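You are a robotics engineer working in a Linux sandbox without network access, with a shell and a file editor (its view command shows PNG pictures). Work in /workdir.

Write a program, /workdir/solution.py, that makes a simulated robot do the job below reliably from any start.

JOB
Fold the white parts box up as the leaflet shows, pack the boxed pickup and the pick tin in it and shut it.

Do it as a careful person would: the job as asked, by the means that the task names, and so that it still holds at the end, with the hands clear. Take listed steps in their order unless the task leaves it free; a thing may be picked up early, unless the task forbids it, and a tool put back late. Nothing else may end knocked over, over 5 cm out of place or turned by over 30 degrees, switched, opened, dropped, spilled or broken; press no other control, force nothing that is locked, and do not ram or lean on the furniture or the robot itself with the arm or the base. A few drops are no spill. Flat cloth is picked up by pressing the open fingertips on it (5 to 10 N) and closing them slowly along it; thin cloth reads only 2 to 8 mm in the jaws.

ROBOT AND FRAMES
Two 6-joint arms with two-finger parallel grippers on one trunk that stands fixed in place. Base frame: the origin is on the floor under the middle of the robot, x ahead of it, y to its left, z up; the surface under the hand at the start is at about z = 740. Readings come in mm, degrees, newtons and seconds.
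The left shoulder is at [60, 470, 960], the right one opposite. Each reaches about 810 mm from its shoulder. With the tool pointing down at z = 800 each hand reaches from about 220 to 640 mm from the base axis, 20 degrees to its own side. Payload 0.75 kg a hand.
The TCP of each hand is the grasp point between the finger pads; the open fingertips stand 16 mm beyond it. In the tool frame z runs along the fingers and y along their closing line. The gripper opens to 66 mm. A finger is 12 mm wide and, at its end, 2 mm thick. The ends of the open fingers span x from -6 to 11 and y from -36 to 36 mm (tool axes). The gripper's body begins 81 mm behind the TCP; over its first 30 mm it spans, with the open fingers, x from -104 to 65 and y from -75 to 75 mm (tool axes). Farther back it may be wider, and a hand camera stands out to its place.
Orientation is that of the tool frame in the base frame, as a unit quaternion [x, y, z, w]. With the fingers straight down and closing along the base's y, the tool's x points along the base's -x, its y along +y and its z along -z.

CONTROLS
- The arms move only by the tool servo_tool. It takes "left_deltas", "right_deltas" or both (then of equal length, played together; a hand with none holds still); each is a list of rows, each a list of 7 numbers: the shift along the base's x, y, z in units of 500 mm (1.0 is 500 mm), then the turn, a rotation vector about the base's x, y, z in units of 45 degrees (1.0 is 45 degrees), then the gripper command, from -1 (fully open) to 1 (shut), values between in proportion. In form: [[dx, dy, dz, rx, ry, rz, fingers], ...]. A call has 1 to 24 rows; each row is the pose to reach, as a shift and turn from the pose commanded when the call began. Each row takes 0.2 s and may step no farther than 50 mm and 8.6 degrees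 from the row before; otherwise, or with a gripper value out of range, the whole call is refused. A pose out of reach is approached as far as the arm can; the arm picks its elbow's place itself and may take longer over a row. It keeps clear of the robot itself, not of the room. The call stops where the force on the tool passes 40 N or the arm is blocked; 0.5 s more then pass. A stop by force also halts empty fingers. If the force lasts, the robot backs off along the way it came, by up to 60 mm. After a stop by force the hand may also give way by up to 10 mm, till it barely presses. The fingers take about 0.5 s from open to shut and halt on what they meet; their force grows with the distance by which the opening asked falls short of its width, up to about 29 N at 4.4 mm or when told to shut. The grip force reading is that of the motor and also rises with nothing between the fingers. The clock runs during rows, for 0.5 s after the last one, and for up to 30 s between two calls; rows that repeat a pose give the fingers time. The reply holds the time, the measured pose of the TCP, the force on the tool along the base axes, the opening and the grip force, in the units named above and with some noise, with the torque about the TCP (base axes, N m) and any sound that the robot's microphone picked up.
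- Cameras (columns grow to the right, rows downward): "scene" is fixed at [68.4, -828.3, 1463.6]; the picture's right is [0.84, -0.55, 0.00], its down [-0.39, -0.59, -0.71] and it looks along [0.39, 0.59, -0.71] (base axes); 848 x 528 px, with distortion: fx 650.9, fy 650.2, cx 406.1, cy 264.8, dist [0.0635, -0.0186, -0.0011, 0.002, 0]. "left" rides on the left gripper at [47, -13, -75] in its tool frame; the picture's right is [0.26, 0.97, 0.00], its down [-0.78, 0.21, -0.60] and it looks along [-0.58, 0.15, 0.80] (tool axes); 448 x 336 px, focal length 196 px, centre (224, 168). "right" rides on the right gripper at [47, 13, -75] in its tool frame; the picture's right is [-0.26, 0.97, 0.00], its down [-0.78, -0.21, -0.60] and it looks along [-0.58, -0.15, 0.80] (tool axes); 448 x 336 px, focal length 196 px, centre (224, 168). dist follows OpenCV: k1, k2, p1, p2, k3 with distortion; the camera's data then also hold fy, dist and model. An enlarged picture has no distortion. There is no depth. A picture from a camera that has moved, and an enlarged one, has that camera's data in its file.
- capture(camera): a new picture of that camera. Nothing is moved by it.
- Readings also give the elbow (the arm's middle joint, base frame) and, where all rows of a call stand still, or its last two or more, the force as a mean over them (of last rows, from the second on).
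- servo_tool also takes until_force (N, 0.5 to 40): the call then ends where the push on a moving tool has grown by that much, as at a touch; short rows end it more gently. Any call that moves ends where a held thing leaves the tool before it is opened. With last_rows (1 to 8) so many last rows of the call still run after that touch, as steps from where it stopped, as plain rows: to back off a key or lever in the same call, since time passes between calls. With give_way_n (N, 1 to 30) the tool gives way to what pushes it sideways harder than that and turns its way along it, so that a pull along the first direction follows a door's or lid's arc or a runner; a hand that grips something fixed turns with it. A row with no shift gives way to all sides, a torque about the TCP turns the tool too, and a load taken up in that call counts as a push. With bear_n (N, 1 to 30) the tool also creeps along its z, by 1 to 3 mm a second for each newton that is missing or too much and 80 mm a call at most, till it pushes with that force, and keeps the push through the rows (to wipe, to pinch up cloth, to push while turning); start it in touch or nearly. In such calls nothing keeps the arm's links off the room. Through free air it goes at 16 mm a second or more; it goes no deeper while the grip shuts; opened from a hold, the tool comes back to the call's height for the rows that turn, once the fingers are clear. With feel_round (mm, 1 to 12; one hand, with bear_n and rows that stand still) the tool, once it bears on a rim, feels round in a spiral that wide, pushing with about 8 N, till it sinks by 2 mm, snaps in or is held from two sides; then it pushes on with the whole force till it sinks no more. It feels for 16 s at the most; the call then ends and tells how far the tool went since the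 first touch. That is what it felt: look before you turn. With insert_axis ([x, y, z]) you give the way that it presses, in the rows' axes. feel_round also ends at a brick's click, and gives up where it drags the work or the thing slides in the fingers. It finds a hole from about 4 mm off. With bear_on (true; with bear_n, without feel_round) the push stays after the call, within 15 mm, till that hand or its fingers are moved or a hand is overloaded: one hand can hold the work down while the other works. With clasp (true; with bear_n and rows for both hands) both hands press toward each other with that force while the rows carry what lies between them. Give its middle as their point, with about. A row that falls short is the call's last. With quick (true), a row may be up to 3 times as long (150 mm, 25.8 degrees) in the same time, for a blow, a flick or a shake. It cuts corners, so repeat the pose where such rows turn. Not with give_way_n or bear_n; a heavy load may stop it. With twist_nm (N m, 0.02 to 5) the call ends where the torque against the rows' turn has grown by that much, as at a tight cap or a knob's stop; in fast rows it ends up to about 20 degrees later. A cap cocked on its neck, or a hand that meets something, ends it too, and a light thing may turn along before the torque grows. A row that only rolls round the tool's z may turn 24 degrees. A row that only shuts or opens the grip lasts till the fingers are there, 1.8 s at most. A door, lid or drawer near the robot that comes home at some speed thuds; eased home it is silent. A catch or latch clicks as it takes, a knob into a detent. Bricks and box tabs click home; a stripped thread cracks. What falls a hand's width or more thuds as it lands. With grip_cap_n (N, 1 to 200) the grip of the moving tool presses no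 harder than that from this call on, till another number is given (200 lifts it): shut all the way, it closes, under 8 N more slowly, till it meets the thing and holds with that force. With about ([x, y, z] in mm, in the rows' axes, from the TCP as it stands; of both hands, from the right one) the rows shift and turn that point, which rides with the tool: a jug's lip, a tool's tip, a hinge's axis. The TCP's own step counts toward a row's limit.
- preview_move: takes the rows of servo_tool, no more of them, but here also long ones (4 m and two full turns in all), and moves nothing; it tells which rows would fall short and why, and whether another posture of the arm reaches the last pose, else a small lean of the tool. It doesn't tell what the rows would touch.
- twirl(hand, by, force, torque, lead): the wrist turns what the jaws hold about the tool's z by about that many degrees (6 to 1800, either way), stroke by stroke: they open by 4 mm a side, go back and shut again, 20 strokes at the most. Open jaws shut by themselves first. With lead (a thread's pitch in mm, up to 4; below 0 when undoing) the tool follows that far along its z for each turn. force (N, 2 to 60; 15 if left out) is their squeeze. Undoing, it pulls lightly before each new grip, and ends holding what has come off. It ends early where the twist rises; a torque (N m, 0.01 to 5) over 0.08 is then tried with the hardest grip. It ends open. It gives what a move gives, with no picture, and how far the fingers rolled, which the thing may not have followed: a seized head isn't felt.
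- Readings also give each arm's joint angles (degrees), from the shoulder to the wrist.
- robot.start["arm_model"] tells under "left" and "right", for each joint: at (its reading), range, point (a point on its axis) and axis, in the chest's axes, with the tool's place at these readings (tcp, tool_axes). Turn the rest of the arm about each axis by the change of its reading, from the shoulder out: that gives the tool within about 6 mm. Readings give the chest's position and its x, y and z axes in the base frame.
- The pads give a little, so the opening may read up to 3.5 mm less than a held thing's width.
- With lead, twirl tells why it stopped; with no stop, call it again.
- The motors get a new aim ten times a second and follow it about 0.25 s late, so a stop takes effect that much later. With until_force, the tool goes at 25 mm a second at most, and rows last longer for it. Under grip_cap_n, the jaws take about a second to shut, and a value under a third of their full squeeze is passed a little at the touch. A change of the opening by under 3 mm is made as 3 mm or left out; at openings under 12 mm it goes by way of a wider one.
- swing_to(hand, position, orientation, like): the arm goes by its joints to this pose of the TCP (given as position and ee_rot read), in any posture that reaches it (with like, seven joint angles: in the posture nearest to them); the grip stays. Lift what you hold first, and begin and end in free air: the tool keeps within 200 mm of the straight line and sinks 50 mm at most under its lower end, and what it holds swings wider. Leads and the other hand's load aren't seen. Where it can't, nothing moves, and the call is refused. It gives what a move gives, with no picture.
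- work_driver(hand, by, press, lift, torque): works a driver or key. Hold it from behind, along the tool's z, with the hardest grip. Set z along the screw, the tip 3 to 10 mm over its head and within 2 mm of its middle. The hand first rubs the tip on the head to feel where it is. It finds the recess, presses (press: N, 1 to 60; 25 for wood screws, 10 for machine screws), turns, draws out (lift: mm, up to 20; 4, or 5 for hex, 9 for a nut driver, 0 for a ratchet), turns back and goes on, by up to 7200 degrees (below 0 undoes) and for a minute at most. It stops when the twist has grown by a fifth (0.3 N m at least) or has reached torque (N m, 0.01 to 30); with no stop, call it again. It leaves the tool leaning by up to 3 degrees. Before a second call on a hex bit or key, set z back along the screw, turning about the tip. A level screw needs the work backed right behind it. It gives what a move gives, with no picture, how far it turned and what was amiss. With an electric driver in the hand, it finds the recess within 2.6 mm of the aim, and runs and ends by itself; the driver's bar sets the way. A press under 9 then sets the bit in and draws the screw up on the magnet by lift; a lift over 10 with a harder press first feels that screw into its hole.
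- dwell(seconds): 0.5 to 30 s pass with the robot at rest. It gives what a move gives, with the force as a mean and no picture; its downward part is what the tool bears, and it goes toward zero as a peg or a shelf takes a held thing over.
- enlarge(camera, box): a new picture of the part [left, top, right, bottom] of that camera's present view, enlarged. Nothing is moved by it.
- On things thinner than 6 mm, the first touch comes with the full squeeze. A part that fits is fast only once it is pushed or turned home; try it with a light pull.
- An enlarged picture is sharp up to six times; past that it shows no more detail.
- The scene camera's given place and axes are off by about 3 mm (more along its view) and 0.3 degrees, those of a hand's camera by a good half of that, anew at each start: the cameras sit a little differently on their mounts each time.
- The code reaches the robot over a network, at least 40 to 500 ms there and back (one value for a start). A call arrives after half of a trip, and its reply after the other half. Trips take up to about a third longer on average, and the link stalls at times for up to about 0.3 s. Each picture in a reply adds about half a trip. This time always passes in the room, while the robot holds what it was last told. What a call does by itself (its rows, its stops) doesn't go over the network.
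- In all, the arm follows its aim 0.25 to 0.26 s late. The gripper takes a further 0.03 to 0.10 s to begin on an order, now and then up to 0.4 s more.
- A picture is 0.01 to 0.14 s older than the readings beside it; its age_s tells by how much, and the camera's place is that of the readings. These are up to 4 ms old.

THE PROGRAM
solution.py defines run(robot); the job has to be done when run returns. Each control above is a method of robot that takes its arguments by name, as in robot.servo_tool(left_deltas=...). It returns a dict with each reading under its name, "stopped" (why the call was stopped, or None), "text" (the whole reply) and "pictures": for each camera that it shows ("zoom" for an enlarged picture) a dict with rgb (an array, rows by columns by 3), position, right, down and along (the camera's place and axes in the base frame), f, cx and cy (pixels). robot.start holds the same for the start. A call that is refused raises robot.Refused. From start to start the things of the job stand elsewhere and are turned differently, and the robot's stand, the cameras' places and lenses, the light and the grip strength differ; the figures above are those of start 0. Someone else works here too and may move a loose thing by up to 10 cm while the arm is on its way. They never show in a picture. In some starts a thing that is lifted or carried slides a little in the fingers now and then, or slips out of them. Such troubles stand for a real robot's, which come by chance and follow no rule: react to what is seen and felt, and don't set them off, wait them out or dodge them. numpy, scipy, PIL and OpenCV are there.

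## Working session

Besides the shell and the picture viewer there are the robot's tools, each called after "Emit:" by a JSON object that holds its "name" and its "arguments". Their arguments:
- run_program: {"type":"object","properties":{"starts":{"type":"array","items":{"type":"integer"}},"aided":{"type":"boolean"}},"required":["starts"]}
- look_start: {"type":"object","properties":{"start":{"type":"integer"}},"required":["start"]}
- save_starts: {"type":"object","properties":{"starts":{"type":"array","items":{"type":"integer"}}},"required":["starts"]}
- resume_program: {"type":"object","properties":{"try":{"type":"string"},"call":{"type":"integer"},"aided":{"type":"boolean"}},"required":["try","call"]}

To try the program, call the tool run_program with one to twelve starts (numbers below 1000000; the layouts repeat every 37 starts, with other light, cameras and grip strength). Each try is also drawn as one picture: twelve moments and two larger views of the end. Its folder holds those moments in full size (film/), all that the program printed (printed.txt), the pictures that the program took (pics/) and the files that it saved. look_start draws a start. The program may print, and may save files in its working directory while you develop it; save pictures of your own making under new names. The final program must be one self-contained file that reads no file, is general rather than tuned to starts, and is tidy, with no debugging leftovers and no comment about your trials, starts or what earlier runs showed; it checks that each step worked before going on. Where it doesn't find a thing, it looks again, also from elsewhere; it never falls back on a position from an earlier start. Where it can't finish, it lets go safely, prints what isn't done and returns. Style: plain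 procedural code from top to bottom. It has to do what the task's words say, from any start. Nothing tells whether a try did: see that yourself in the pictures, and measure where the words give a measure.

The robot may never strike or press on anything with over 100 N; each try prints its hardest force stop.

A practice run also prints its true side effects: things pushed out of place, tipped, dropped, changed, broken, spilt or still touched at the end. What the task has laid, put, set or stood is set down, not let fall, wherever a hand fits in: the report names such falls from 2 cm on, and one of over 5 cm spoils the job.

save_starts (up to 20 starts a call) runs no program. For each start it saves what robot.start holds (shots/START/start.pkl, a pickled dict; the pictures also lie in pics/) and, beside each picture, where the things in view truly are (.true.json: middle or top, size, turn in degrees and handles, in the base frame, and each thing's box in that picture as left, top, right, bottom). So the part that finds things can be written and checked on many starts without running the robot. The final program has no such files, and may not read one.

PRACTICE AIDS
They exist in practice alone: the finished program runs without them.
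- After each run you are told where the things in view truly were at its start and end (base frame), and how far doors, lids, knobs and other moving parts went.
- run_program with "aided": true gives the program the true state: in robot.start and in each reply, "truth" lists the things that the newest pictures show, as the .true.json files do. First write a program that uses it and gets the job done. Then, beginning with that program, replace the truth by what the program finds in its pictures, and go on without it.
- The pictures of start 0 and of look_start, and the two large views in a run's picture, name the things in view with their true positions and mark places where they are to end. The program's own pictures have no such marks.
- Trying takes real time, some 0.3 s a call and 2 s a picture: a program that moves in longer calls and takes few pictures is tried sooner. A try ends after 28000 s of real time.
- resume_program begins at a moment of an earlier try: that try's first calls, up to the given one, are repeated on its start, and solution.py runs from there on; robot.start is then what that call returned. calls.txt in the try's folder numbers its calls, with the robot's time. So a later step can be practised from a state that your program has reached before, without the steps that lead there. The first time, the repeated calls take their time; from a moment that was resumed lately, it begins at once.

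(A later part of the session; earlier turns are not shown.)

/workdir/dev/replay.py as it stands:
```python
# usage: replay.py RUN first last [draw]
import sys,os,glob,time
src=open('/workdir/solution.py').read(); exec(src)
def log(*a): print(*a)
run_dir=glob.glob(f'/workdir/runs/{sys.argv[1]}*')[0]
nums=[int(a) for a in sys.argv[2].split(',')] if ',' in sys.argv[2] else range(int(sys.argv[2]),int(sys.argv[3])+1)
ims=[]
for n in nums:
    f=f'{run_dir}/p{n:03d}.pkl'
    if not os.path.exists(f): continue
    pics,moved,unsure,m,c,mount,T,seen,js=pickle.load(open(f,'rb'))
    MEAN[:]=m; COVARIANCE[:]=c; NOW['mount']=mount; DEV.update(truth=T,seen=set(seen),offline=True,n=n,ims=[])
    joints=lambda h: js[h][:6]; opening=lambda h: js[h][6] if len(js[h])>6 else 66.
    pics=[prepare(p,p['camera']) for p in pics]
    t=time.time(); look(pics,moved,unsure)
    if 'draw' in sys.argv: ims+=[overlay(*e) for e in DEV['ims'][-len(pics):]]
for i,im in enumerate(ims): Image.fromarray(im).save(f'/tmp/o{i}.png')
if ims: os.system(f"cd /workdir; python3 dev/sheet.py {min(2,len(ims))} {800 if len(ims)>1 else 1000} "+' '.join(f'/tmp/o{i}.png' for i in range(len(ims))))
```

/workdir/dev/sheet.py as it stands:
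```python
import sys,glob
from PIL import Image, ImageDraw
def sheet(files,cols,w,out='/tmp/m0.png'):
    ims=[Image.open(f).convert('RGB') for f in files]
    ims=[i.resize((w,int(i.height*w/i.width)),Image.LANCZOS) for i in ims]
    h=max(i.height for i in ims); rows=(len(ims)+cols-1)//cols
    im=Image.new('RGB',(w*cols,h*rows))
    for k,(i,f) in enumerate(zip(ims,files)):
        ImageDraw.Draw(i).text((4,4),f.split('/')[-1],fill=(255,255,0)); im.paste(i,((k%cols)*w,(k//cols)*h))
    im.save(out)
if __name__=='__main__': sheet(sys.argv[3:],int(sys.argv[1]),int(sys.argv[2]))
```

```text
truly, parts that move: white parts box right side turns from 90 (shut) to 0 (open) degrees: -0 at the start, -0 to 161.9 on the way, 90.4 at the end; white parts box back wall turns from 90 (shut) to 0 (open) degrees: -0 at the start, -0.2 to 90.6 on the way, 87.7 at the end; white parts box right back ear turns from 90 (shut) to 0 (open) degrees: 0 at the start, -74.1 to 172 on the way, 89.5 at the end; white parts box front wall turns from 90 (shut) to 0 (open) degrees: -0 at the start, -0.2 to 90.6 on the way, 89.4 at the end; white parts box left side turns from 90 (shut) to 0 (open) degrees: 0 at the start, 0 to 155.7 on the way, 89.7 at the end; white parts box right front ear turns from 90 (shut) to 0 (open) degrees: -0 at the start, -73.9 to 172 on the way, 89.6 at the end; white parts box left front ear turns from 90 (shut) to 0 (open) degrees: -0 at the start, -52.4 to 172 on the way, 90 at the end; white parts box left back ear turns from 90 (shut) to 0 (open) degrees: 0 at the start, -52.8 to 172 on the way, 89.5 at the end

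start 1: the program ran to its end; ended at 1583 s after 819 calls; force stops 1, the hardest at 40 N; side effects: none; picture: runs/056_start1/film.png
truly, at the start (base frame, mm): white parts box middle [272.0, -65.0, 741.0], turned -168.0 degrees; boxed pickup middle [474.0, 171.0, 750.0], turned 11.0 degrees; white parts box inside top [272.0, -66.0, 743.0], turned -168.0 degrees; pick tin middle [357.0, 183.0, 749.0], turned 129.0 degrees; green power plug middle [383.0, 288.0, 745.0], turned -90.0 degrees; green power plug middle [383.0, 352.0, 745.0], turned -90.0 degrees; green power lead middle [290.0, 321.0, 743.0]; white parts box back wall middle [295.0, -170.0, 741.0], turned to -0.0 degrees (shut 90.0, open 0.0); white parts box left side middle [382.0, -41.0, 741.0], turned to 0.0 degrees (shut 90.0, open 0.0); red jack plug middle [373.0, 427.0, 747.0], turned -90.0 degrees; white parts box right side middle [162.0, -88.0, 741.0], turned to -0.0 degrees (shut 90.0, open 0.0); white parts box front wall middle [250.0, 40.0, 741.0], turned to -0.0 degrees (shut 90.0, open 0.0); white parts box left back ear middle [404.0, -146.0, 741.0], turned to 0.0 degrees (shut 90.0, open 0.0); white parts box left front ear middle [359.0, 64.0, 741.0], turned to -0.0 degrees (shut 90.0, open 0.0); white parts box right back ear middle [185.0, -193.0, 741.0], turned to 0.0 degrees (shut 90.0, open 0.0); white parts box wall top middle [244.0, 68.0, 741.0], turned to -0.0 degrees (shut 90.0, open 0.0)
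truly, at the end (base frame, mm): white parts box middle [403.0, -29.0, 741.0], turned -178.0 degrees; boxed pickup middle [370.0, -42.0, 753.0], turned 93.0 degrees; white parts box inside top [403.0, -31.0, 743.0], turned -178.0 degrees; pick tin middle [443.0, -20.0, 752.0], turned 161.0 degrees; red jack plug middle [373.0, 427.0, 747.0], turned -90.0 degrees; green power plug middle [383.0, 352.0, 745.0], turned -90.0 degrees; green power lead middle [290.0, 321.0, 743.0]; bush nut middle [241.0, -655.0, 753.0], turned -90.0 degrees; green power plug middle [383.0, 288.0, 745.0], turned -90.0 degrees; bush nut middle [241.0, -697.0, 753.0], turned -90.0 degrees; bush nut middle [241.0, -739.0, 753.0], turned -90.0 degrees; peg board middle [224.0, -760.0, 749.0], turned -90.0 degrees; white parts box back wall middle [406.0, -112.0, 767.0], turned to 87.7 degrees (shut 90.0, open 0.0); wiring chart middle [686.0, 600.0, 873.0], turned -90.0 degrees
truly, parts that move: white parts box back wall turns from 90 (shut) to 0 (open) degrees: -0 at the start, -0.3 to 90.5 on the way, 87.7 at the end; white parts box left side turns from 90 (shut) to 0 (open) degrees: 0 at the start, 0 to 153.1 on the way, 89.8 at the end; white parts box right side turns from 90 (shut) to 0 (open) degrees: -0 at the start, -0 to 158.7 on the way, 91 at the end; white parts box front wall turns from 90 (shut) to 0 (open) degrees: -0 at the start, -0.2 to 90.6 on the way, 89.5 at the end; white parts box left back ear turns from 90 (shut) to 0 (open) degrees: 0 at the start, -42.9 to 172 on the way, 89.5 at the end; white parts box left front ear turns from 90 (shut) to 0 (open) degrees: -0 at the start, -42.5 to 172 on the way, 89.7 at the end; white parts box right back ear turns from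 90 (shut) to 0 (open) degrees: 0 at the start, -62.2 to 172 on the way, 89.5 at the end; white parts box wall top turns from 90 (shut) to 0 (open) degrees: -0 at the start, -0 to 97.6 on the way, 94.5 at the end

start 3: the program ran to its end; ended at 1840 s after 883 calls; force stops 0; side effects: none; picture: runs/056_start3/film.png
truly, at the start (base frame, mm): white parts box middle [468.0, -123.0, 741.0], turned 176.0 degrees; boxed pickup middle [490.0, 247.0, 750.0], turned 40.0 degrees; white parts box inside top [468.0, -125.0, 743.0], turned 176.0 degrees; pick tin middle [615.0, 80.0, 749.0], turned -16.0 degrees; white parts box right side middle [356.0, -116.0, 741.0], turned to -0.0 degrees (shut 90.0, open 0.0); white parts box right front ear middle [363.0, -9.0, 741.0], turned to -0.0 degrees (shut 90.0, open 0.0); white parts box right back ear middle [350.0, -223.0, 741.0], turned to 0.0 degrees (shut 90.0, open 0.0); white parts box inner wall middle [478.0, 41.0, 741.0], turned to -0.0 degrees (shut 90.0, open 0.0); white parts box front wall middle [475.0, -16.0, 741.0], turned to -0.0 degrees (shut 90.0, open 0.0); white parts box wall top middle [477.0, 13.0, 741.0], turned to -0.0 degrees (shut 90.0, open 0.0); white parts box back wall middle [462.0, -230.0, 741.0], turned to -0.0 degrees (shut 90.0, open 0.0); white parts box right lid wing middle [354.0, -329.0, 741.0], turned to 0.0 degrees (shut 90.0, open 0.0); green power lead middle [440.0, 421.0, 743.0]; white parts box left side middle [580.0, -130.0, 741.0], turned to 0.0 degrees (shut 90.0, open 0.0); white parts box lid middle [455.0, -332.0, 741.0], turned to 0.0 degrees (shut 90.0, open 0.0); green power plug middle [533.0, 388.0, 745.0], turned -90.0 degrees
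truly, at the end (base frame, mm): white parts box middle [410.0, -33.0, 741.0], turned -180.0 degrees; boxed pickup middle [376.0, -47.0, 753.0], turned -91.0 degrees; white parts box inside top [410.0, -35.0, 743.0], turned -180.0 degrees; pick tin middle [451.0, -26.0, 752.0], turned -105.0 degrees; bush nut middle [391.0, -555.0, 753.0], turned -90.0 degrees; bush nut middle [391.0, -597.0, 753.0], turned -90.0 degrees; green power lead middle [440.0, 421.0, 743.0]; bush nut middle [391.0, -639.0, 753.0], turned -90.0 degrees; peg board middle [374.0, -660.0, 749.0], turned -90.0 degrees; red jack plug middle [523.0, 527.0, 747.0], turned -90.0 degrees; green power plug middle [533.0, 452.0, 745.0], turned -90.0 degrees; green power plug middle [533.0, 388.0, 745.0], turned -90.0 degrees; white parts box lid flap middle [410.0, -164.0, 935.0], turned to 79.3 degrees (shut 90.0, open 0.0); white parts box right lid wing middle [329.0, -149.0, 859.0], turned to 92.9 degrees (shut 90.0, open 0.0); white parts box lid middle [411.0, -167.0, 852.0], turned to 33.5 degrees (shut 90.0, open 0.0); white parts box left lid wing middle [492.0, -149.0, 859.0], turned to 91.0 degrees (shut 90.0, open 0.0)
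truly, parts that move: white parts box right side turns from 90 (shut) to 0 (open) degrees: -0 at the start, -0 to 158.8 on the way, 90.9 at the end; white parts box right front ear turns from 90 (shut) to 0 (open) degrees: -0 at the start, -62.9 to 172 on the way, 89.6 at the end; white parts box right back ear turns from 90 (shut) to 0 (open) degrees: 0 at the start, -63.1 to 172 on the way, 92.1 at the end; white parts box inner wall turns from 90 (shut) to 0 (open) degrees: -0 at the start, -0 to 109.6 on the way, 84.4 at the end; white parts box front wall turns from 90 (shut) to 0 (open) degrees: -0 at the start, -0.2 to 90.6 on the way, 89.5 at the end; white parts box wall top turns from 90 (shut) to 0 (open) degrees: -0 at the start, -0.2 to 97.2 on the way, 94.8 at the end; white parts box back wall turns from 90 (shut) to 0 (open) degrees: -0 at the start, -0.9 to 90.6 on the way, 44.4 at the end; white parts box right lid wing turns from 90 (shut) to 0 (open) degrees: 0 at the start, 0 to 172 on the way, 92.9 at the end
close_front: the tabs do not click home
shut: the lid does not stay shut
shut: the lid does not stay shut
shut: the box does not slide to its place

start 16: the program ran to its end; ended at 2257 s after 1125 calls; force stops 2, the hardest at 40 N; side effects: none; picture: runs/056_start16/film.png
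truly, at the start (base frame, mm): white parts box middle [352.0, -209.0, 741.0], turned 167.0 degrees; boxed pickup middle [461.0, 70.0, 750.0], turned -19.0 degrees; white parts box inside top [352.0, -210.0, 743.0], turned 167.0 degrees; pick tin middle [493.0, 163.0, 749.0], turned -167.0 degrees; white parts box front wall middle [376.0, -104.0, 741.0], turned to -0.0 degrees (shut 90.0, open 0.0); white parts box left side middle [462.0, -233.0, 741.0], turned to 0.0 degrees (shut 90.0, open 0.0); white parts box wall top middle [382.0, -76.0, 741.0], turned to -0.0 degrees (shut 90.0, open 0.0); white parts box right side middle [243.0, -184.0, 741.0], turned to -0.0 degrees (shut 90.0, open 0.0); white parts box back wall middle [329.0, -313.0, 741.0], turned to -0.0 degrees (shut 90.0, open 0.0); white parts box left front ear middle [485.0, -128.0, 741.0], turned to -0.0 degrees (shut 90.0, open 0.0); white parts box inner wall middle [388.0, -48.0, 741.0], turned to -0.0 degrees (shut 90.0, open 0.0); white parts box right front ear middle [266.0, -79.0, 741.0], turned to -0.0 degrees (shut 90.0, open 0.0); white parts box left back ear middle [438.0, -337.0, 741.0], turned to 0.0 degrees (shut 90.0, open 0.0); white parts box right back ear middle [220.0, -288.0, 741.0], turned to 0.0 degrees (shut 90.0, open 0.0); leaflet middle [641.0, -216.0, 873.0], turned -106.0 degrees; green power plug middle [383.0, 238.0, 745.0], turned -90.0 degrees
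truly, at the end (base frame, mm): white parts box middle [395.0, -41.0, 741.0], turned -178.0 degrees; boxed pickup middle [358.0, -48.0, 753.0], turned 92.0 degrees; white parts box inside top [395.0, -43.0, 743.0], turned -178.0 degrees; pick tin middle [432.0, -27.0, 752.0], turned -134.0 degrees; red jack plug middle [373.0, 377.0, 747.0], turned -90.0 degrees; green power plug middle [383.0, 302.0, 746.0], turned -90.0 degrees; green power lead middle [290.0, 270.0, 743.0]; bush nut middle [241.0, -705.0, 753.0], turned -90.0 degrees; green power plug middle [383.0, 238.0, 745.0], turned -90.0 degrees; bush nut middle [241.0, -747.0, 753.0], turned -90.0 degrees; peg board middle [224.0, -810.0, 749.0], turned -90.0 degrees; wiring chart middle [685.0, 550.0, 873.0], turned -90.0 degrees; white parts box back wall middle [397.0, -124.0, 767.0], turned to 87.7 degrees (shut 90.0, open 0.0); leaflet middle [647.0, -216.0, 873.0], turned -104.0 degrees
truly, parts that move: white parts box front wall turns from 90 (shut) to 0 (open) degrees: -0 at the start, -0.2 to 90.6 on the way, 89.4 at the end; white parts box left side turns from 90 (shut) to 0 (open) degrees: 0 at the start, 0 to 158.5 on the way, 89.7 at the end; white parts box wall top turns from 90 (shut) to 0 (open) degrees: -0 at the start, -0.2 to 91.5 on the way, 91.5 at the end; white parts box right side turns from 90 (shut) to 0 (open) degrees: -0 at the start, -0 to 154.3 on the way, 89.7 at the end; white parts box back wall turns from 90 (shut) to 0 (open) degrees: -0 at the start, -0.4 to 90.6 on the way, 87.7 at the end; white parts box left front ear turns from 90 (shut) to 0 (open) degrees: -0 at the start, -61.5 to 172 on the way, 89.6 at the end; white parts box inner wall turns from 90 (shut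) to 0 (open) degrees: -0 at the start, -0 to 108.2 on the way, 87.7 at the end; white parts box right front ear turns from 90 (shut) to 0 (open) degrees: -0 at the start, -47 to 172 on the way, 89.6 at the end
carrying the pickup: it comes down on something
carrying the pickup: it comes down on something
carrying the pickup: it comes down on something
carrying the pickup: it comes down on something
carrying the pickup: it comes down on something
carrying the pickup: it comes down on something
carrying the pickup: it comes down on something
raise_sides: the things to pack stay in the way
carrying the pickup: it comes down on something

start 17: the program ran to its end; ended at 1784 s after 735 calls; force stops 0; side effects: none; picture: runs/056_start17/film.png
truly, at the start (base frame, mm): white parts box middle [412.0, -92.0, 741.0], turned 153.0 degrees; boxed pickup middle [351.0, 157.0, 750.0], turned -21.0 degrees; white parts box inside top [412.0, -93.0, 743.0], turned 153.0 degrees; pick tin middle [486.0, 217.0, 749.0], turned 53.0 degrees; green power lead middle [390.0, 371.0, 743.0]; white parts box right side middle [313.0, -40.0, 741.0], turned to -0.0 degrees (shut 90.0, open 0.0); white parts box right back ear middle [264.0, -135.0, 741.0], turned to 0.0 degrees (shut 90.0, open 0.0); green power plug middle [483.0, 338.0, 745.0], turned -90.0 degrees; white parts box right front ear middle [362.0, 55.0, 741.0], turned to -0.0 degrees (shut 90.0, open 0.0); white parts box back wall middle [363.0, -187.0, 741.0], turned to -0.0 degrees (shut 90.0, open 0.0); green power plug middle [483.0, 402.0, 745.0], turned -90.0 degrees; white parts box right lid wing middle [224.0, -234.0, 741.0], turned to 0.0 degrees (shut 90.0, open 0.0); white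 parts box inner wall middle [488.0, 55.0, 741.0], turned to -0.0 degrees (shut 90.0, open 0.0); white parts box wall top middle [475.0, 29.0, 741.0], turned to -0.0 degrees (shut 90.0, open 0.0); white parts box lid middle [316.0, -277.0, 741.0], turned to 0.0 degrees (shut 90.0, open 0.0); white parts box front wall middle [462.0, 4.0, 741.0], turned to -0.0 degrees (shut 90.0, open 0.0)
truly, at the end (base frame, mm): white parts box middle [393.0, -32.0, 741.0], turned 178.0 degrees; boxed pickup middle [358.0, -37.0, 753.0], turned 88.0 degrees; white parts box inside top [393.0, -34.0, 743.0], turned 178.0 degrees; pick tin middle [432.0, -23.0, 752.0], turned -69.0 degrees; green power lead middle [390.0, 371.0, 743.0]; red jack plug middle [473.0, 477.0, 747.0], turned -90.0 degrees; green power plug middle [483.0, 402.0, 745.0], turned -90.0 degrees; green power plug middle [483.0, 338.0, 745.0], turned -90.0 degrees
truly, parts that move: white parts box right side turns from 90 (shut) to 0 (open) degrees: -0 at the start, -0 to 160.8 on the way, 91.1 at the end; white parts box right back ear turns from 90 (shut) to 0 (open) degrees: 0 at the start, -69.9 to 172 on the way, 92.2 at the end; white parts box right front ear turns from 90 (shut) to 0 (open) degrees: -0 at the start, -69.7 to 172 on the way, 89.6 at the end; white parts box back wall turns from 90 (shut) to 0 (open) degrees: -0 at the start, -0.3 to 90.6 on the way, 44 at the end; white parts box right lid wing turns from 90 (shut) to 0 (open) degrees: 0 at the start, 0 to 172 on the way, 92.8 at the end; white parts box inner wall turns from 90 (shut) to 0 (open) degrees: -0 at the start, -0.1 to 109.6 on the way, 84.4 at the end; white parts box wall top turns from 90 (shut) to 0 (open) degrees: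 -0 at the start, -0.3 to 96.8 on the way, 94.7 at the end; white parts box lid turns from 90 (shut) to 0 (open) degrees: 0 at the start, -0.1 to 65 on the way, 32.5 at the end

start 18: the program ran to its end; ended at 1544 s after 754 calls; force stops 1, the hardest at 40 N; side effects: none; picture: runs/056_start18/film.png
truly, at the start (base frame, mm): white parts box middle [368.0, -14.0, 741.0], turned -155.0 degrees; boxed pickup middle [524.0, 282.0, 750.0], turned 83.0 degrees; white parts box inside top [369.0, -15.0, 743.0], turned -155.0 degrees; pick tin middle [403.0, 273.0, 749.0], turned 145.0 degrees; green power plug middle [433.0, 388.0, 745.0], turned -90.0 degrees; white parts box right side middle [266.0, -61.0, 741.0], turned to 0.0 degrees (shut 90.0, open 0.0); green power lead middle [340.0, 421.0, 743.0]; white parts box back wall middle [413.0, -111.0, 741.0], turned to -0.0 degrees (shut 90.0, open 0.0); white parts box front wall middle [323.0, 84.0, 741.0], turned to -0.0 degrees (shut 90.0, open 0.0); white parts box right back ear middle [312.0, -158.0, 741.0], turned to 0.0 degrees (shut 90.0, open 0.0); white parts box left side middle [470.0, 33.0, 741.0], turned to 0.0 degrees (shut 90.0, open 0.0); green power plug middle [433.0, 452.0, 745.0], turned -90.0 degrees; white parts box right front ear middle [221.0, 37.0, 741.0], turned to -0.0 degrees (shut 90.0, open 0.0); white parts box wall top middle [311.0, 110.0, 741.0], turned to -0.0 degrees (shut 90.0, open 0.0); white parts box left back ear middle [515.0, -63.0, 741.0], turned to 0.0 degrees (shut 90.0, open 0.0); white parts box inner wall middle [299.0, 136.0, 741.0], turned to -0.0 degrees (shut 90.0, open 0.0)
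truly, at the end (base frame, mm): white parts box middle [395.0, 9.0, 741.0], turned -177.0 degrees; boxed pickup middle [351.0, 28.0, 753.0], turned -99.0 degrees; white parts box inside top [395.0, 8.0, 743.0], turned -177.0 degrees; pick tin middle [439.0, 19.0, 752.0], turned 28.0 degrees; green power lead middle [340.0, 421.0, 743.0]; bush nut middle [291.0, -555.0, 753.0], turned -90.0 degrees; red jack plug middle [423.0, 527.0, 747.0], turned -90.0 degrees; green power plug middle [433.0, 452.0, 745.0], turned -90.0 degrees; bush nut middle [291.0, -597.0, 753.0], turned -90.0 degrees; green power plug middle [433.0, 388.0, 745.0], turned -90.0 degrees; bush nut middle [291.0, -639.0, 753.0], turned -90.0 degrees; peg board middle [274.0, -660.0, 749.0], turned -90.0 degrees; white parts box lid flap middle [401.0, -108.0, 917.0], turned to 61.7 degrees (shut 90.0, open 0.0); white parts box lid middle [402.0, -124.0, 830.0], turned to 74.1 degrees (shut 90.0, open 0.0); white parts box right lid wing middle [321.0, -109.0, 834.0], turned to 95.1 degrees (shut 90.0, open 0.0); white parts box wall top middle [391.0, 88.0, 792.0], turned to 94.6 degrees (shut 90.0, open 0.0)
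truly, parts that move: white parts box right side turns from 90 (shut) to 0 (open) degrees: 0 at the start, 0 to 155.3 on the way, 89.8 at the end; white parts box back wall turns from 90 (shut) to 0 (open) degrees: -0 at the start, -0.3 to 34.9 on the way, 14 at the end; white parts box front wall turns from 90 (shut) to 0 (open) degrees: -0 at the start, -0.2 to 90.6 on the way, 89.5 at the end; white parts box right back ear turns from 90 (shut) to 0 (open) degrees: 0 at the start, -51 to 172 on the way, 94.4 at the end; white parts box left side turns from 90 (shut) to 0 (open) degrees: 0 at the start, 0 to 154.4 on the way, 89.8 at the end; white parts box right front ear turns from 90 (shut) to 0 (open) degrees: -0 at the start, -50.7 to 172 on the way, 89.7 at the end; white parts box wall top turns from 90 (shut) to 0 (open) degrees: -0 at the start, -0.2 to 96.8 on the way, 94.6 at the end; white parts box left back ear turns from 90 (shut) to 0 (open) degrees: 0 at the start, -47 to 172 on the way, 96.7 at the end

start 19: the program ran to its end; ended at 1613 s after 830 calls; force stops 1, the hardest at 40 N; side effects: po box lid is still touched; picture: runs/056_start19/film.png
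truly, at the start (base frame, mm): white parts box middle [463.0, -67.0, 741.0], turned 174.0 degrees; boxed pickup middle [417.0, 208.0, 750.0], turned -131.0 degrees; white parts box inside top [463.0, -69.0, 743.0], turned 174.0 degrees; pick tin middle [347.0, 106.0, 749.0], turned -173.0 degrees; white parts box right back ear middle [341.0, -163.0, 741.0], turned to 0.0 degrees (shut 90.0, open 0.0); white parts box right side middle [352.0, -56.0, 741.0], turned to 0.0 degrees (shut 90.0, open 0.0); white parts box back wall middle [453.0, -174.0, 741.0], turned to 0.0 degrees (shut 90.0, open 0.0); white parts box right lid wing middle [341.0, -269.0, 741.0], turned to 0.0 degrees (shut 90.0, open 0.0); white parts box right front ear middle [363.0, 51.0, 741.0], turned to -0.0 degrees (shut 90.0, open 0.0); white parts box lid middle [443.0, -276.0, 741.0], turned to 0.0 degrees (shut 90.0, open 0.0); white parts box front wall middle [474.0, 39.0, 741.0], turned to 0.0 degrees (shut 90.0, open 0.0); white parts box inner wall middle [480.0, 96.0, 741.0], turned to -0.0 degrees (shut 90.0, open 0.0); white parts box wall top middle [477.0, 68.0, 741.0], turned to -0.0 degrees (shut 90.0, open 0.0); white parts box left back ear middle [564.0, -185.0, 741.0], turned to 0.0 degrees (shut 90.0, open 0.0); white parts box left side middle [575.0, -78.0, 741.0], turned to 0.0 degrees (shut 90.0, open 0.0); green power lead middle [390.0, 421.0, 743.0]
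truly, at the end (base frame, mm): white parts box middle [404.0, -18.0, 741.0], turned 180.0 degrees; boxed pickup middle [369.0, -29.0, 753.0], turned -91.0 degrees; white parts box inside top [404.0, -20.0, 743.0], turned 180.0 degrees; pick tin middle [446.0, -12.0, 752.0], turned 65.0 degrees; white parts box lid middle [404.0, -22.0, 789.0], turned to 91.8 degrees (shut 90.0, open 0.0); white parts box back wall middle [404.0, -99.0, 767.0], turned to 90.7 degrees (shut 90.0, open 0.0); white parts box left lid wing middle [486.0, -21.0, 769.0], turned to 90.0 degrees (shut 90.0, open 0.0); white parts box right lid wing middle [323.0, -19.0, 769.0], turned to 91.3 degrees (shut 90.0, open 0.0); white parts box left side middle [491.0, -19.0, 767.0], turned to 89.8 degrees (shut 90.0, open 0.0); white parts box right side middle [318.0, -17.0, 767.0], turned to 89.8 degrees (shut 90.0, open 0.0); white parts box wall top middle [405.0, 61.0, 792.0], turned to 94.3 degrees (shut 90.0, open 0.0); white parts box lid flap middle [405.0, 53.0, 765.0], turned to 89.0 degrees (shut 90.0, open 0.0); white parts box inner wall middle [405.0, 57.0, 767.0], turned to 84.9 degrees (shut 90.0, open 0.0); white parts box front wall middle [405.0, 64.0, 767.0], turned to 89.5 degrees (shut 90.0, open 0.0); green power lead middle [390.0, 421.0, 743.0]; red jack plug middle [473.0, 527.0, 747.0], turned -90.0 degrees
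truly, parts that move: white parts box right back ear turns from 90 (shut) to 0 (open) degrees: 0 at the start, -47.5 to 172 on the way, 95.3 at the end; white parts box right side turns from 90 (shut) to 0 (open) degrees: 0 at the start, -0.1 to 154.4 on the way, 89.8 at the end; white parts box back wall turns from 90 (shut) to 0 (open) degrees: 0 at the start, -0.4 to 90.7 on the way, 90.7 at the end; white parts box right lid wing turns from 90 (shut) to 0 (open) degrees: 0 at the start, 0 to 172 on the way, 91.3 at the end; white parts box right front ear turns from 90 (shut) to 0 (open) degrees: -0 at the start, -47.2 to 172 on the way, 89.6 at the end; white parts box lid turns from 90 (shut) to 0 (open) degrees: 0 at the start, -0.2 to 94.9 on the way, 91.8 at the end; white parts box front wall turns from 90 (shut) to 0 (open) degrees: 0 at the start, -0.2 to 91 on the way, 89.5 at the end; white parts box inner wall turns from 90 (shut) to 0 (open) degrees: -0 at the start, -0.3 to 109.4 on the way, 84.9 at the end
close_front: the tabs do not click home
shut: the lid does not stay shut
shut: the right hand meets something on its way
shut: the right hand meets something on its way
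```

```bash
cd /workdir; for s in 37 43 17; do echo "== $s"; sed -n '/CHECKPOINT pack/,$p' runs/056_start$s/log.txt | sed '/FAILED/q' | sed 's/T=[0-9~()]* //; s/I=[0-9~()]* //; s/Eb[fn]=[0-9]*~[0-9()]* //g' | tail -n +6 | cut -c1-165; done
```

```text
== 37
  choose left margin 25 
  look154 l254/290  box=[401.4 -42.9  -1. ] off=[-2.6  0.1 -0. ]
    . l #796 tip=[-5.7 75.8 52.6] miss=[-5.7 -1.7 -1.9] F=[ 2 -4 16] w=65.8/0.0 | box=403,-39,-1 t0
  choose right margin 10 (1, 10)
  look155 r142/160  box=[398.8 -39.7  -1. ] off=[-4.2 -0.7 -0. ]
    . r #800 tip=[  -0.6 -295.5   14.3] miss=[-0.6 -0.3 -0.7] F=[0 0 2] w=35.6/0.0 | Sf=89
    . r #801 tip=[  -0.3 -293.4   13.6] miss=[-0.3  1.8 -1.3] F=[-2  1  5] w=2.3/11.6 | P=57
  look156 s172/186 r47/65 s330/351 r110/141 B=23~1(23) L=-1~1(-0) P=58~0(57) box=[400.2 -38.1  -0.8] off=[-2.8 -0.1  0.2]
CHECKPOINT raised call 808
  choose right margin 25 (1, -10)
    . r #811 tip=[   0.3 -268.9   72.8] miss=[ 0.3 -1.1 -0.8] F=[ 2 -1 -1] w=0.0/8.6 | B=23
    . r #812 tip=[  -0.4 -206.7  138.6] miss=[-0.4 -0.3  0.9] F=[ 0 -1 -2] w=0.0/8.6 | B=47 L=4
    . r #813 tip=[   1.  -152.8  150.6] miss=[ 1.  -0.6  0. ] F=[-3 -3  1] w=11.3/0.1 | B=61 L=7
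    . r #814 tip=[   0.8 -108.1  139. ] miss=[ 0.8 -0.4  0.4] F=[-3 -2  2] w=41.6/0.1 | B=76
    . r #815 tip=[  2.2 -77.6 112.8] miss=[ 2.2 -0.8  0. ] F=[-1 -3  2] w=65.5/0.0 | B=90
    . r #816 tip=[  5.5 -63.7  92.5] miss=[ 5.5 -5.2 -1.2] F=[-2 -4  3] w=65.3/0.0 | L=27
    . r #817 tip=[  5.1 -56.3  86.1] miss=[ 5.1 -2.8  0.9] F=[-1 -4  3] w=63.0/0.5 | L=40
    . r #818 tip=[  5.1 -49.8  78.6] miss=[ 5.1 -2.2 -0. ] F=[-2 -2  5] w=60.5/1.4 | L=54
  choose left margin 15 (-1, 0)
  look157 s113/139 l30/45 s158/258 l46/79 L=67~1(55) P=89~2(57) box=[399.9 -37.   -0.9] off=[-3.1 -0.   0.1] BAD
    . l #824 tip=[ 1.2 98.1 94.1] miss=[ 1.2  2.2 -0.1] F=[-3  4  1] w=34.3/0.2 | L=56 P=74 box=403,-37,-1 t0
    . l #825 tip=[ 3.9 71.3 83.8] miss=[3.9 1.3 0.4] F=[-2  6  3] w=34.0/0.1 | P=129
    . l #826 tip=[ 3.8 68.1 82.8] miss=[3.8 1.1 0.2] F=[-2  5  3] w=34.0/0.0 | L=59 P=134
    . l #827 tip=[ 3.9 65.5 82.3] miss=[3.9 1.5 0.2] F=[-2  6  2] w=34.0/0.2 | P=139
    . l #828 tip=[ 2.6 66.1 81. ] miss=[ 2.6  0.7 -0.4] F=[2 1 0] w=29.9/0.1 | P=132
    . l #829 tip=[-0.4 66.  69.5] miss=[-0.4 -1.6 -0.4] F=[0 1 1] w=26.7/0.0 | B=88 L=61 P=127
    . l #830 tip=[-2.2 65.8 58.9] miss=[-2.2 -3.5 -1.2] F=[-1  1  2] w=20.7/0.1 | P=113
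    . l #831 tip=[-0.9 53.4 70.8] miss=[-0.9  0.5 -3.5] F=[-3  4  2] w=32.2/0.0 | P=118
    . l #832 tip=[ 1.  55.6 68.6] miss=[ 1.   2.7 -5.7] F=[ 0  1 -2] w=65.5/0.1 | P=116
    . l #833 tip=[ 0.6 58.2 59.6] miss=[ 0.6  4.2 -5.3] F=[1 0 2] w=65.5/0.0 | B=86 L=64 P=113
    . l #834 tip=[-1.9 60.  45.4] miss=[ -1.9   5.6 -10. ] F=[-1  1  1] w=65.5/0.0 | 
  look158 s176/189 s186/285 B=89~1(44) L=82~2(33) P=87~2(76) box=[401.1 -33.1   0.2] off=[-2.9  0.9  0.2] BAD
FAILED the lid does not stay shut
== 43
  choose left margin 24 
  look141 l137/146  box=[394.  -40.3   1.3] off=[-0.  -4.3 -0.7]
    . l #720 tip=[-1.9 77.7 52.5] miss=[-1.9  0.2 -2. ] F=[ 0 -1 17] w=65.7/0.1 | box=394,-34,2 t0
  choose right margin 15 (1, 10)
  look142 r146/177  box=[391.8 -38.2   1.6] off=[-2.2 -4.2 -0.4]
    . r #724 tip=[  -1.1 -294.4   12.2] miss=[-1.1  0.8 -1.3] F=[-2 -1  2] w=35.8/0.1 | 
    . r #725 tip=[   1.3 -293.1   12.8] miss=[ 1.3  2.1 -0.7] F=[ 0 -1  2] w=2.2/12.1 | 
  look143 s145/219 r42/46 s312/411 r112/127 B=22~1(23) L=-0~1(-0) P=58~0(57) box=[394.3 -39.2   2.2] off=[-0.7 -4.2  0.2]
CHECKPOINT raised call 732
  choose right margin 23 (1, 0)
    . r #735 tip=[   1.3 -268.2   74.2] miss=[ 1.3 -0.1  1.3] F=[ 3 -1 -2] w=0.0/9.3 | Ebf=94 B=23 P=57
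    . r #736 tip=[  -0.8 -206.5  140.2] miss=[-0.8 -0.1  2.5] F=[ 1  0 -2] w=0.0/9.3 | B=47 L=4
    . r #737 tip=[  -1.2 -150.5  156.8] miss=[-1.2  1.8  6.3] F=[-2 -2  0] w=10.5/0.1 | B=62 L=7
    . r #738 tip=[  -2.2 -105.9  143.8] miss=[-2.2  1.7  5.2] F=[-4 -2  1] w=42.0/0.1 | B=77
    . r #739 tip=[ -2.  -75.  116.7] miss=[-2.   1.8  3.9] F=[-3 -3  2] w=65.8/0.0 | B=91
    . r #740 tip=[ -0.5 -58.7  99. ] miss=[-0.5 -0.2  5.3] F=[-2 -3  4] w=65.9/0.1 | L=28
    . r #741 tip=[ -0.5 -49.9  90.8] miss=[-0.5  3.6  5.7] F=[-2 -3  4] w=63.4/1.0 | L=42
    . r #742 tip=[  0.9 -47.7  83.1] miss=[ 0.9 -0.1  4.5] F=[-4 -6  5] w=60.8/1.7 | L=50
  choose left margin 15 (-1, 0)
  look144 s114/159 l52/56 s146/227 l66/124 L=71~1(50) P=81~3(57) box=[393.9 -35.3   2.5] off=[-0.1 -4.3 -0.5] BAD
    . l #748 tip=[ 1.1 98.5 81.6] miss=[ 1.1 -2.8 -0.8] F=[-2  3  1] w=33.9/0.1 | box=394,-30,3 t0
    . l #749 tip=[ 3.  74.9 65.4] miss=[ 3.   0.2 -4.5] F=[-4  6 -1] w=33.0/0.1 | L=47 P=93
    . l #750 tip=[ 3.5 70.5 65. ] miss=[ 3.5  0.1 -3.7] F=[-2  6  0] w=33.0/0.0 | P=99 box=396,-29,2 t0
    . l #751 tip=[ 4.1 64.8 65.1] miss=[ 4.1 -1.1 -3.3] F=[-4  6  0] w=33.0/0.1 | L=44 P=107
    . l #752 tip=[ 3.4 62.6 69.2] miss=[ 3.4 -5.1 -0.7] F=[ 5 -2 -3] w=26.6/0.0 | P=102
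    . l #753 tip=[ 1.4 62.  62.9] miss=[ 1.4 -7.4  2.8] F=[1 1 2] w=23.5/0.1 | P=87
    . l #754 tip=[ 4.8 58.2 67.8] miss=[ 4.8  5.3 -6.5] F=[-5  8  2] w=31.1/0.0 | L=40 P=81 box=399,-25,1 t0
    . l #755 tip=[ 6.3 60.4 65.2] miss=[ 6.3  7.5 -9.1] F=[ 0  2 -3] w=65.4/0.0 | P=91
    . l #756 tip=[ 6.5 61.  57.7] miss=[ 6.5  7.  -7.2] F=[1 1 2] w=65.7/0.1 | B=89 L=42 P=93
    . l #757 tip=[ 6.3 61.8 46.4] miss=[ 6.3  7.4 -9. ] F=[2 1 3] w=65.9/0.0 | B=87 L=47 P=95
  look145 s189/234 s179/332 B=88~1(41) L=63~1(24) P=87~1(61) box=[402.1 -33.8   0.3] off=[ 0.1 -4.8 -0.7] BAD
FAILED the lid does not stay shut
== 17
  choose left margin 25 
  look124 l123/144 box=[392.7 -45.1  -1.9] off=[ 0.7 -0.1  0.1] BAD
    . l #686 tip=[-3.1 76.4 51.4] miss=[-3.1 -1.1 -3.1] F=[ 2 -2 15] w=65.8/0.1 | box=392,-41,-2 t0
  choose right margin 13 (1, 10)
  look125 r139/159 box=[392.1 -40.7  -2.4] off=[ 0.1  0.3 -0.4] BAD
    . r #691 tip=[  -1.1 -295.6   12.8] miss=[-1.1 -0.6 -1.1] F=[-7 -4  9] w=36.0/0.0 | 
    . r #692 tip=[  -0.3 -293.6   12.1] miss=[-0.3  1.5 -1.8] F=[-2  2  1] w=2.0/32.8 | P=59
  look126 s103/127 r60/65 s232/266 r121/126 B=20~1(19) L=8~1(9) P=56~1(56) box=[391.6 -40.7  -2.9] off=[ 1.6  0.3 -0.9] BAD
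CHECKPOINT raised call 699
  choose right margin 25 (1, -10)
    . r #702 tip=[  -2.1 -265.2   81.1] miss=[-2.1 -1.8 -1.9] F=[ 0  0 -2] w=0.0/25.9 | B=19 L=9 P=56 box=390,-41,-2 t0
    . r #703 tip=[   1.1 -207.1  137.7] miss=[ 1.1 -0.7 -0. ] F=[ 0 -1 -2] w=0.0/25.4 | B=36 L=18
    . r #704 tip=[   1.2 -153.   151.2] miss=[ 1.2 -0.7  0.7] F=[-4 -2  2] w=11.3/0.1 | B=49 L=25
    . r #705 tip=[   0.3 -107.7  139.5] miss=[ 0.3 -0.   0.9] F=[-3 -3  1] w=41.8/0.0 | B=64 L=27
    . r #706 tip=[ -0.2 -76.6 112.4] miss=[-0.2  0.2 -0.4] F=[-2 -3  2] w=65.8/0.0 | B=81
    . r #707 tip=[  0.2 -55.8  94.5] miss=[0.2 2.7 0.8] F=[-4 -3  5] w=66.1/0.1 | B=91 L=36
    . r #708 tip=[  0.3 -49.6  86. ] miss=[0.3 3.9 0.8] F=[-2 -3  4] w=63.5/1.8 | L=48
    . r #709 tip=[  1.7 -49.   77. ] miss=[ 1.7 -1.4 -1.6] F=[-5 -5  5] w=61.2/1.8 | L=58
  choose left margin 15 (-1, 0)
  look127 s29/32 l39/40 s24/36 l97/117 L=70~2(58) P=78~5(56) box=[395.8 -38.1  -2.3] off=[ 4.8 -0.1 -0.3] BAD
    . l #718 tip=[  5.4 108.3  81.2] miss=[ 5.4  6.9 -6.4] F=[-4  5  0] w=35.7/0.0 | L=56 P=70 box=392,-36,-3 t0
    . l #719 tip=[ 5.1 80.4 67.5] miss=[ 5.1  5.2 -5.6] F=[-3  5  1] w=35.7/0.0 | P=114
    . l #720 tip=[ 5.2 75.3 67. ] miss=[ 5.2  4.8 -4.6] F=[-3  6  0] w=35.7/0.0 | L=54 P=121
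    . l #721 tip=[ 5.  68.5 67.4] miss=[ 5.   2.8 -3.6] F=[-3  5  1] w=32.5/0.0 | P=128
    . l #722 tip=[ 5.2 68.  67.8] miss=[ 5.2  0.4 -2.1] F=[1 0 3] w=27.3/0.1 | L=56 P=124
    . l #723 tip=[ 3.5 69.5 57.2] miss=[ 3.5  0.2 -3. ] F=[1 0 1] w=21.2/0.1 | P=110
    . l #724 tip=[ 5.7 60.  68. ] miss=[ 5.7  7.1 -6.3] F=[-3  3  0] w=32.2/0.1 | P=114
    . l #725 tip=[ 6.  60.4 66.7] miss=[ 6.   7.5 -7.6] F=[-2  2  0] w=65.8/0.0 | B=89 L=58 P=117
    . l #726 tip=[ 5.9 62.  56.6] miss=[ 5.9  8.  -8.3] F=[1 0 2] w=65.8/0.1 | B=86 L=63 P=114
    . l #727 tip=[ 4.2 63.7 43.9] miss=[  4.2   9.3 -11.5] F=[-2  2  3] w=65.8/0.1 | L=65
  look128 s95/149 s135/190 L=89~1(32) box=[393.6 -32.   -2.5] off=[ 0.6 -0.  -0.5]
CHECKPOINT shut call 735
```

```bash
cd /workdir; python3 dev/replay.py 056_start37 157,158 x draw | cut -c1-200
```

```text
  look157 s113/139 l30/45 s158/258 l46/79 L=67~1(55) P=89~2(57) box=[399.9 -37.   -0.9] off=[-3.1 -0.   0.1] BAD
  look158 s176/189 s186/285 B=89~1(44) L=82~2(33) P=87~2(76) box=[401.1 -33.1   0.2] off=[-2.9  0.9  0.2] BAD
```

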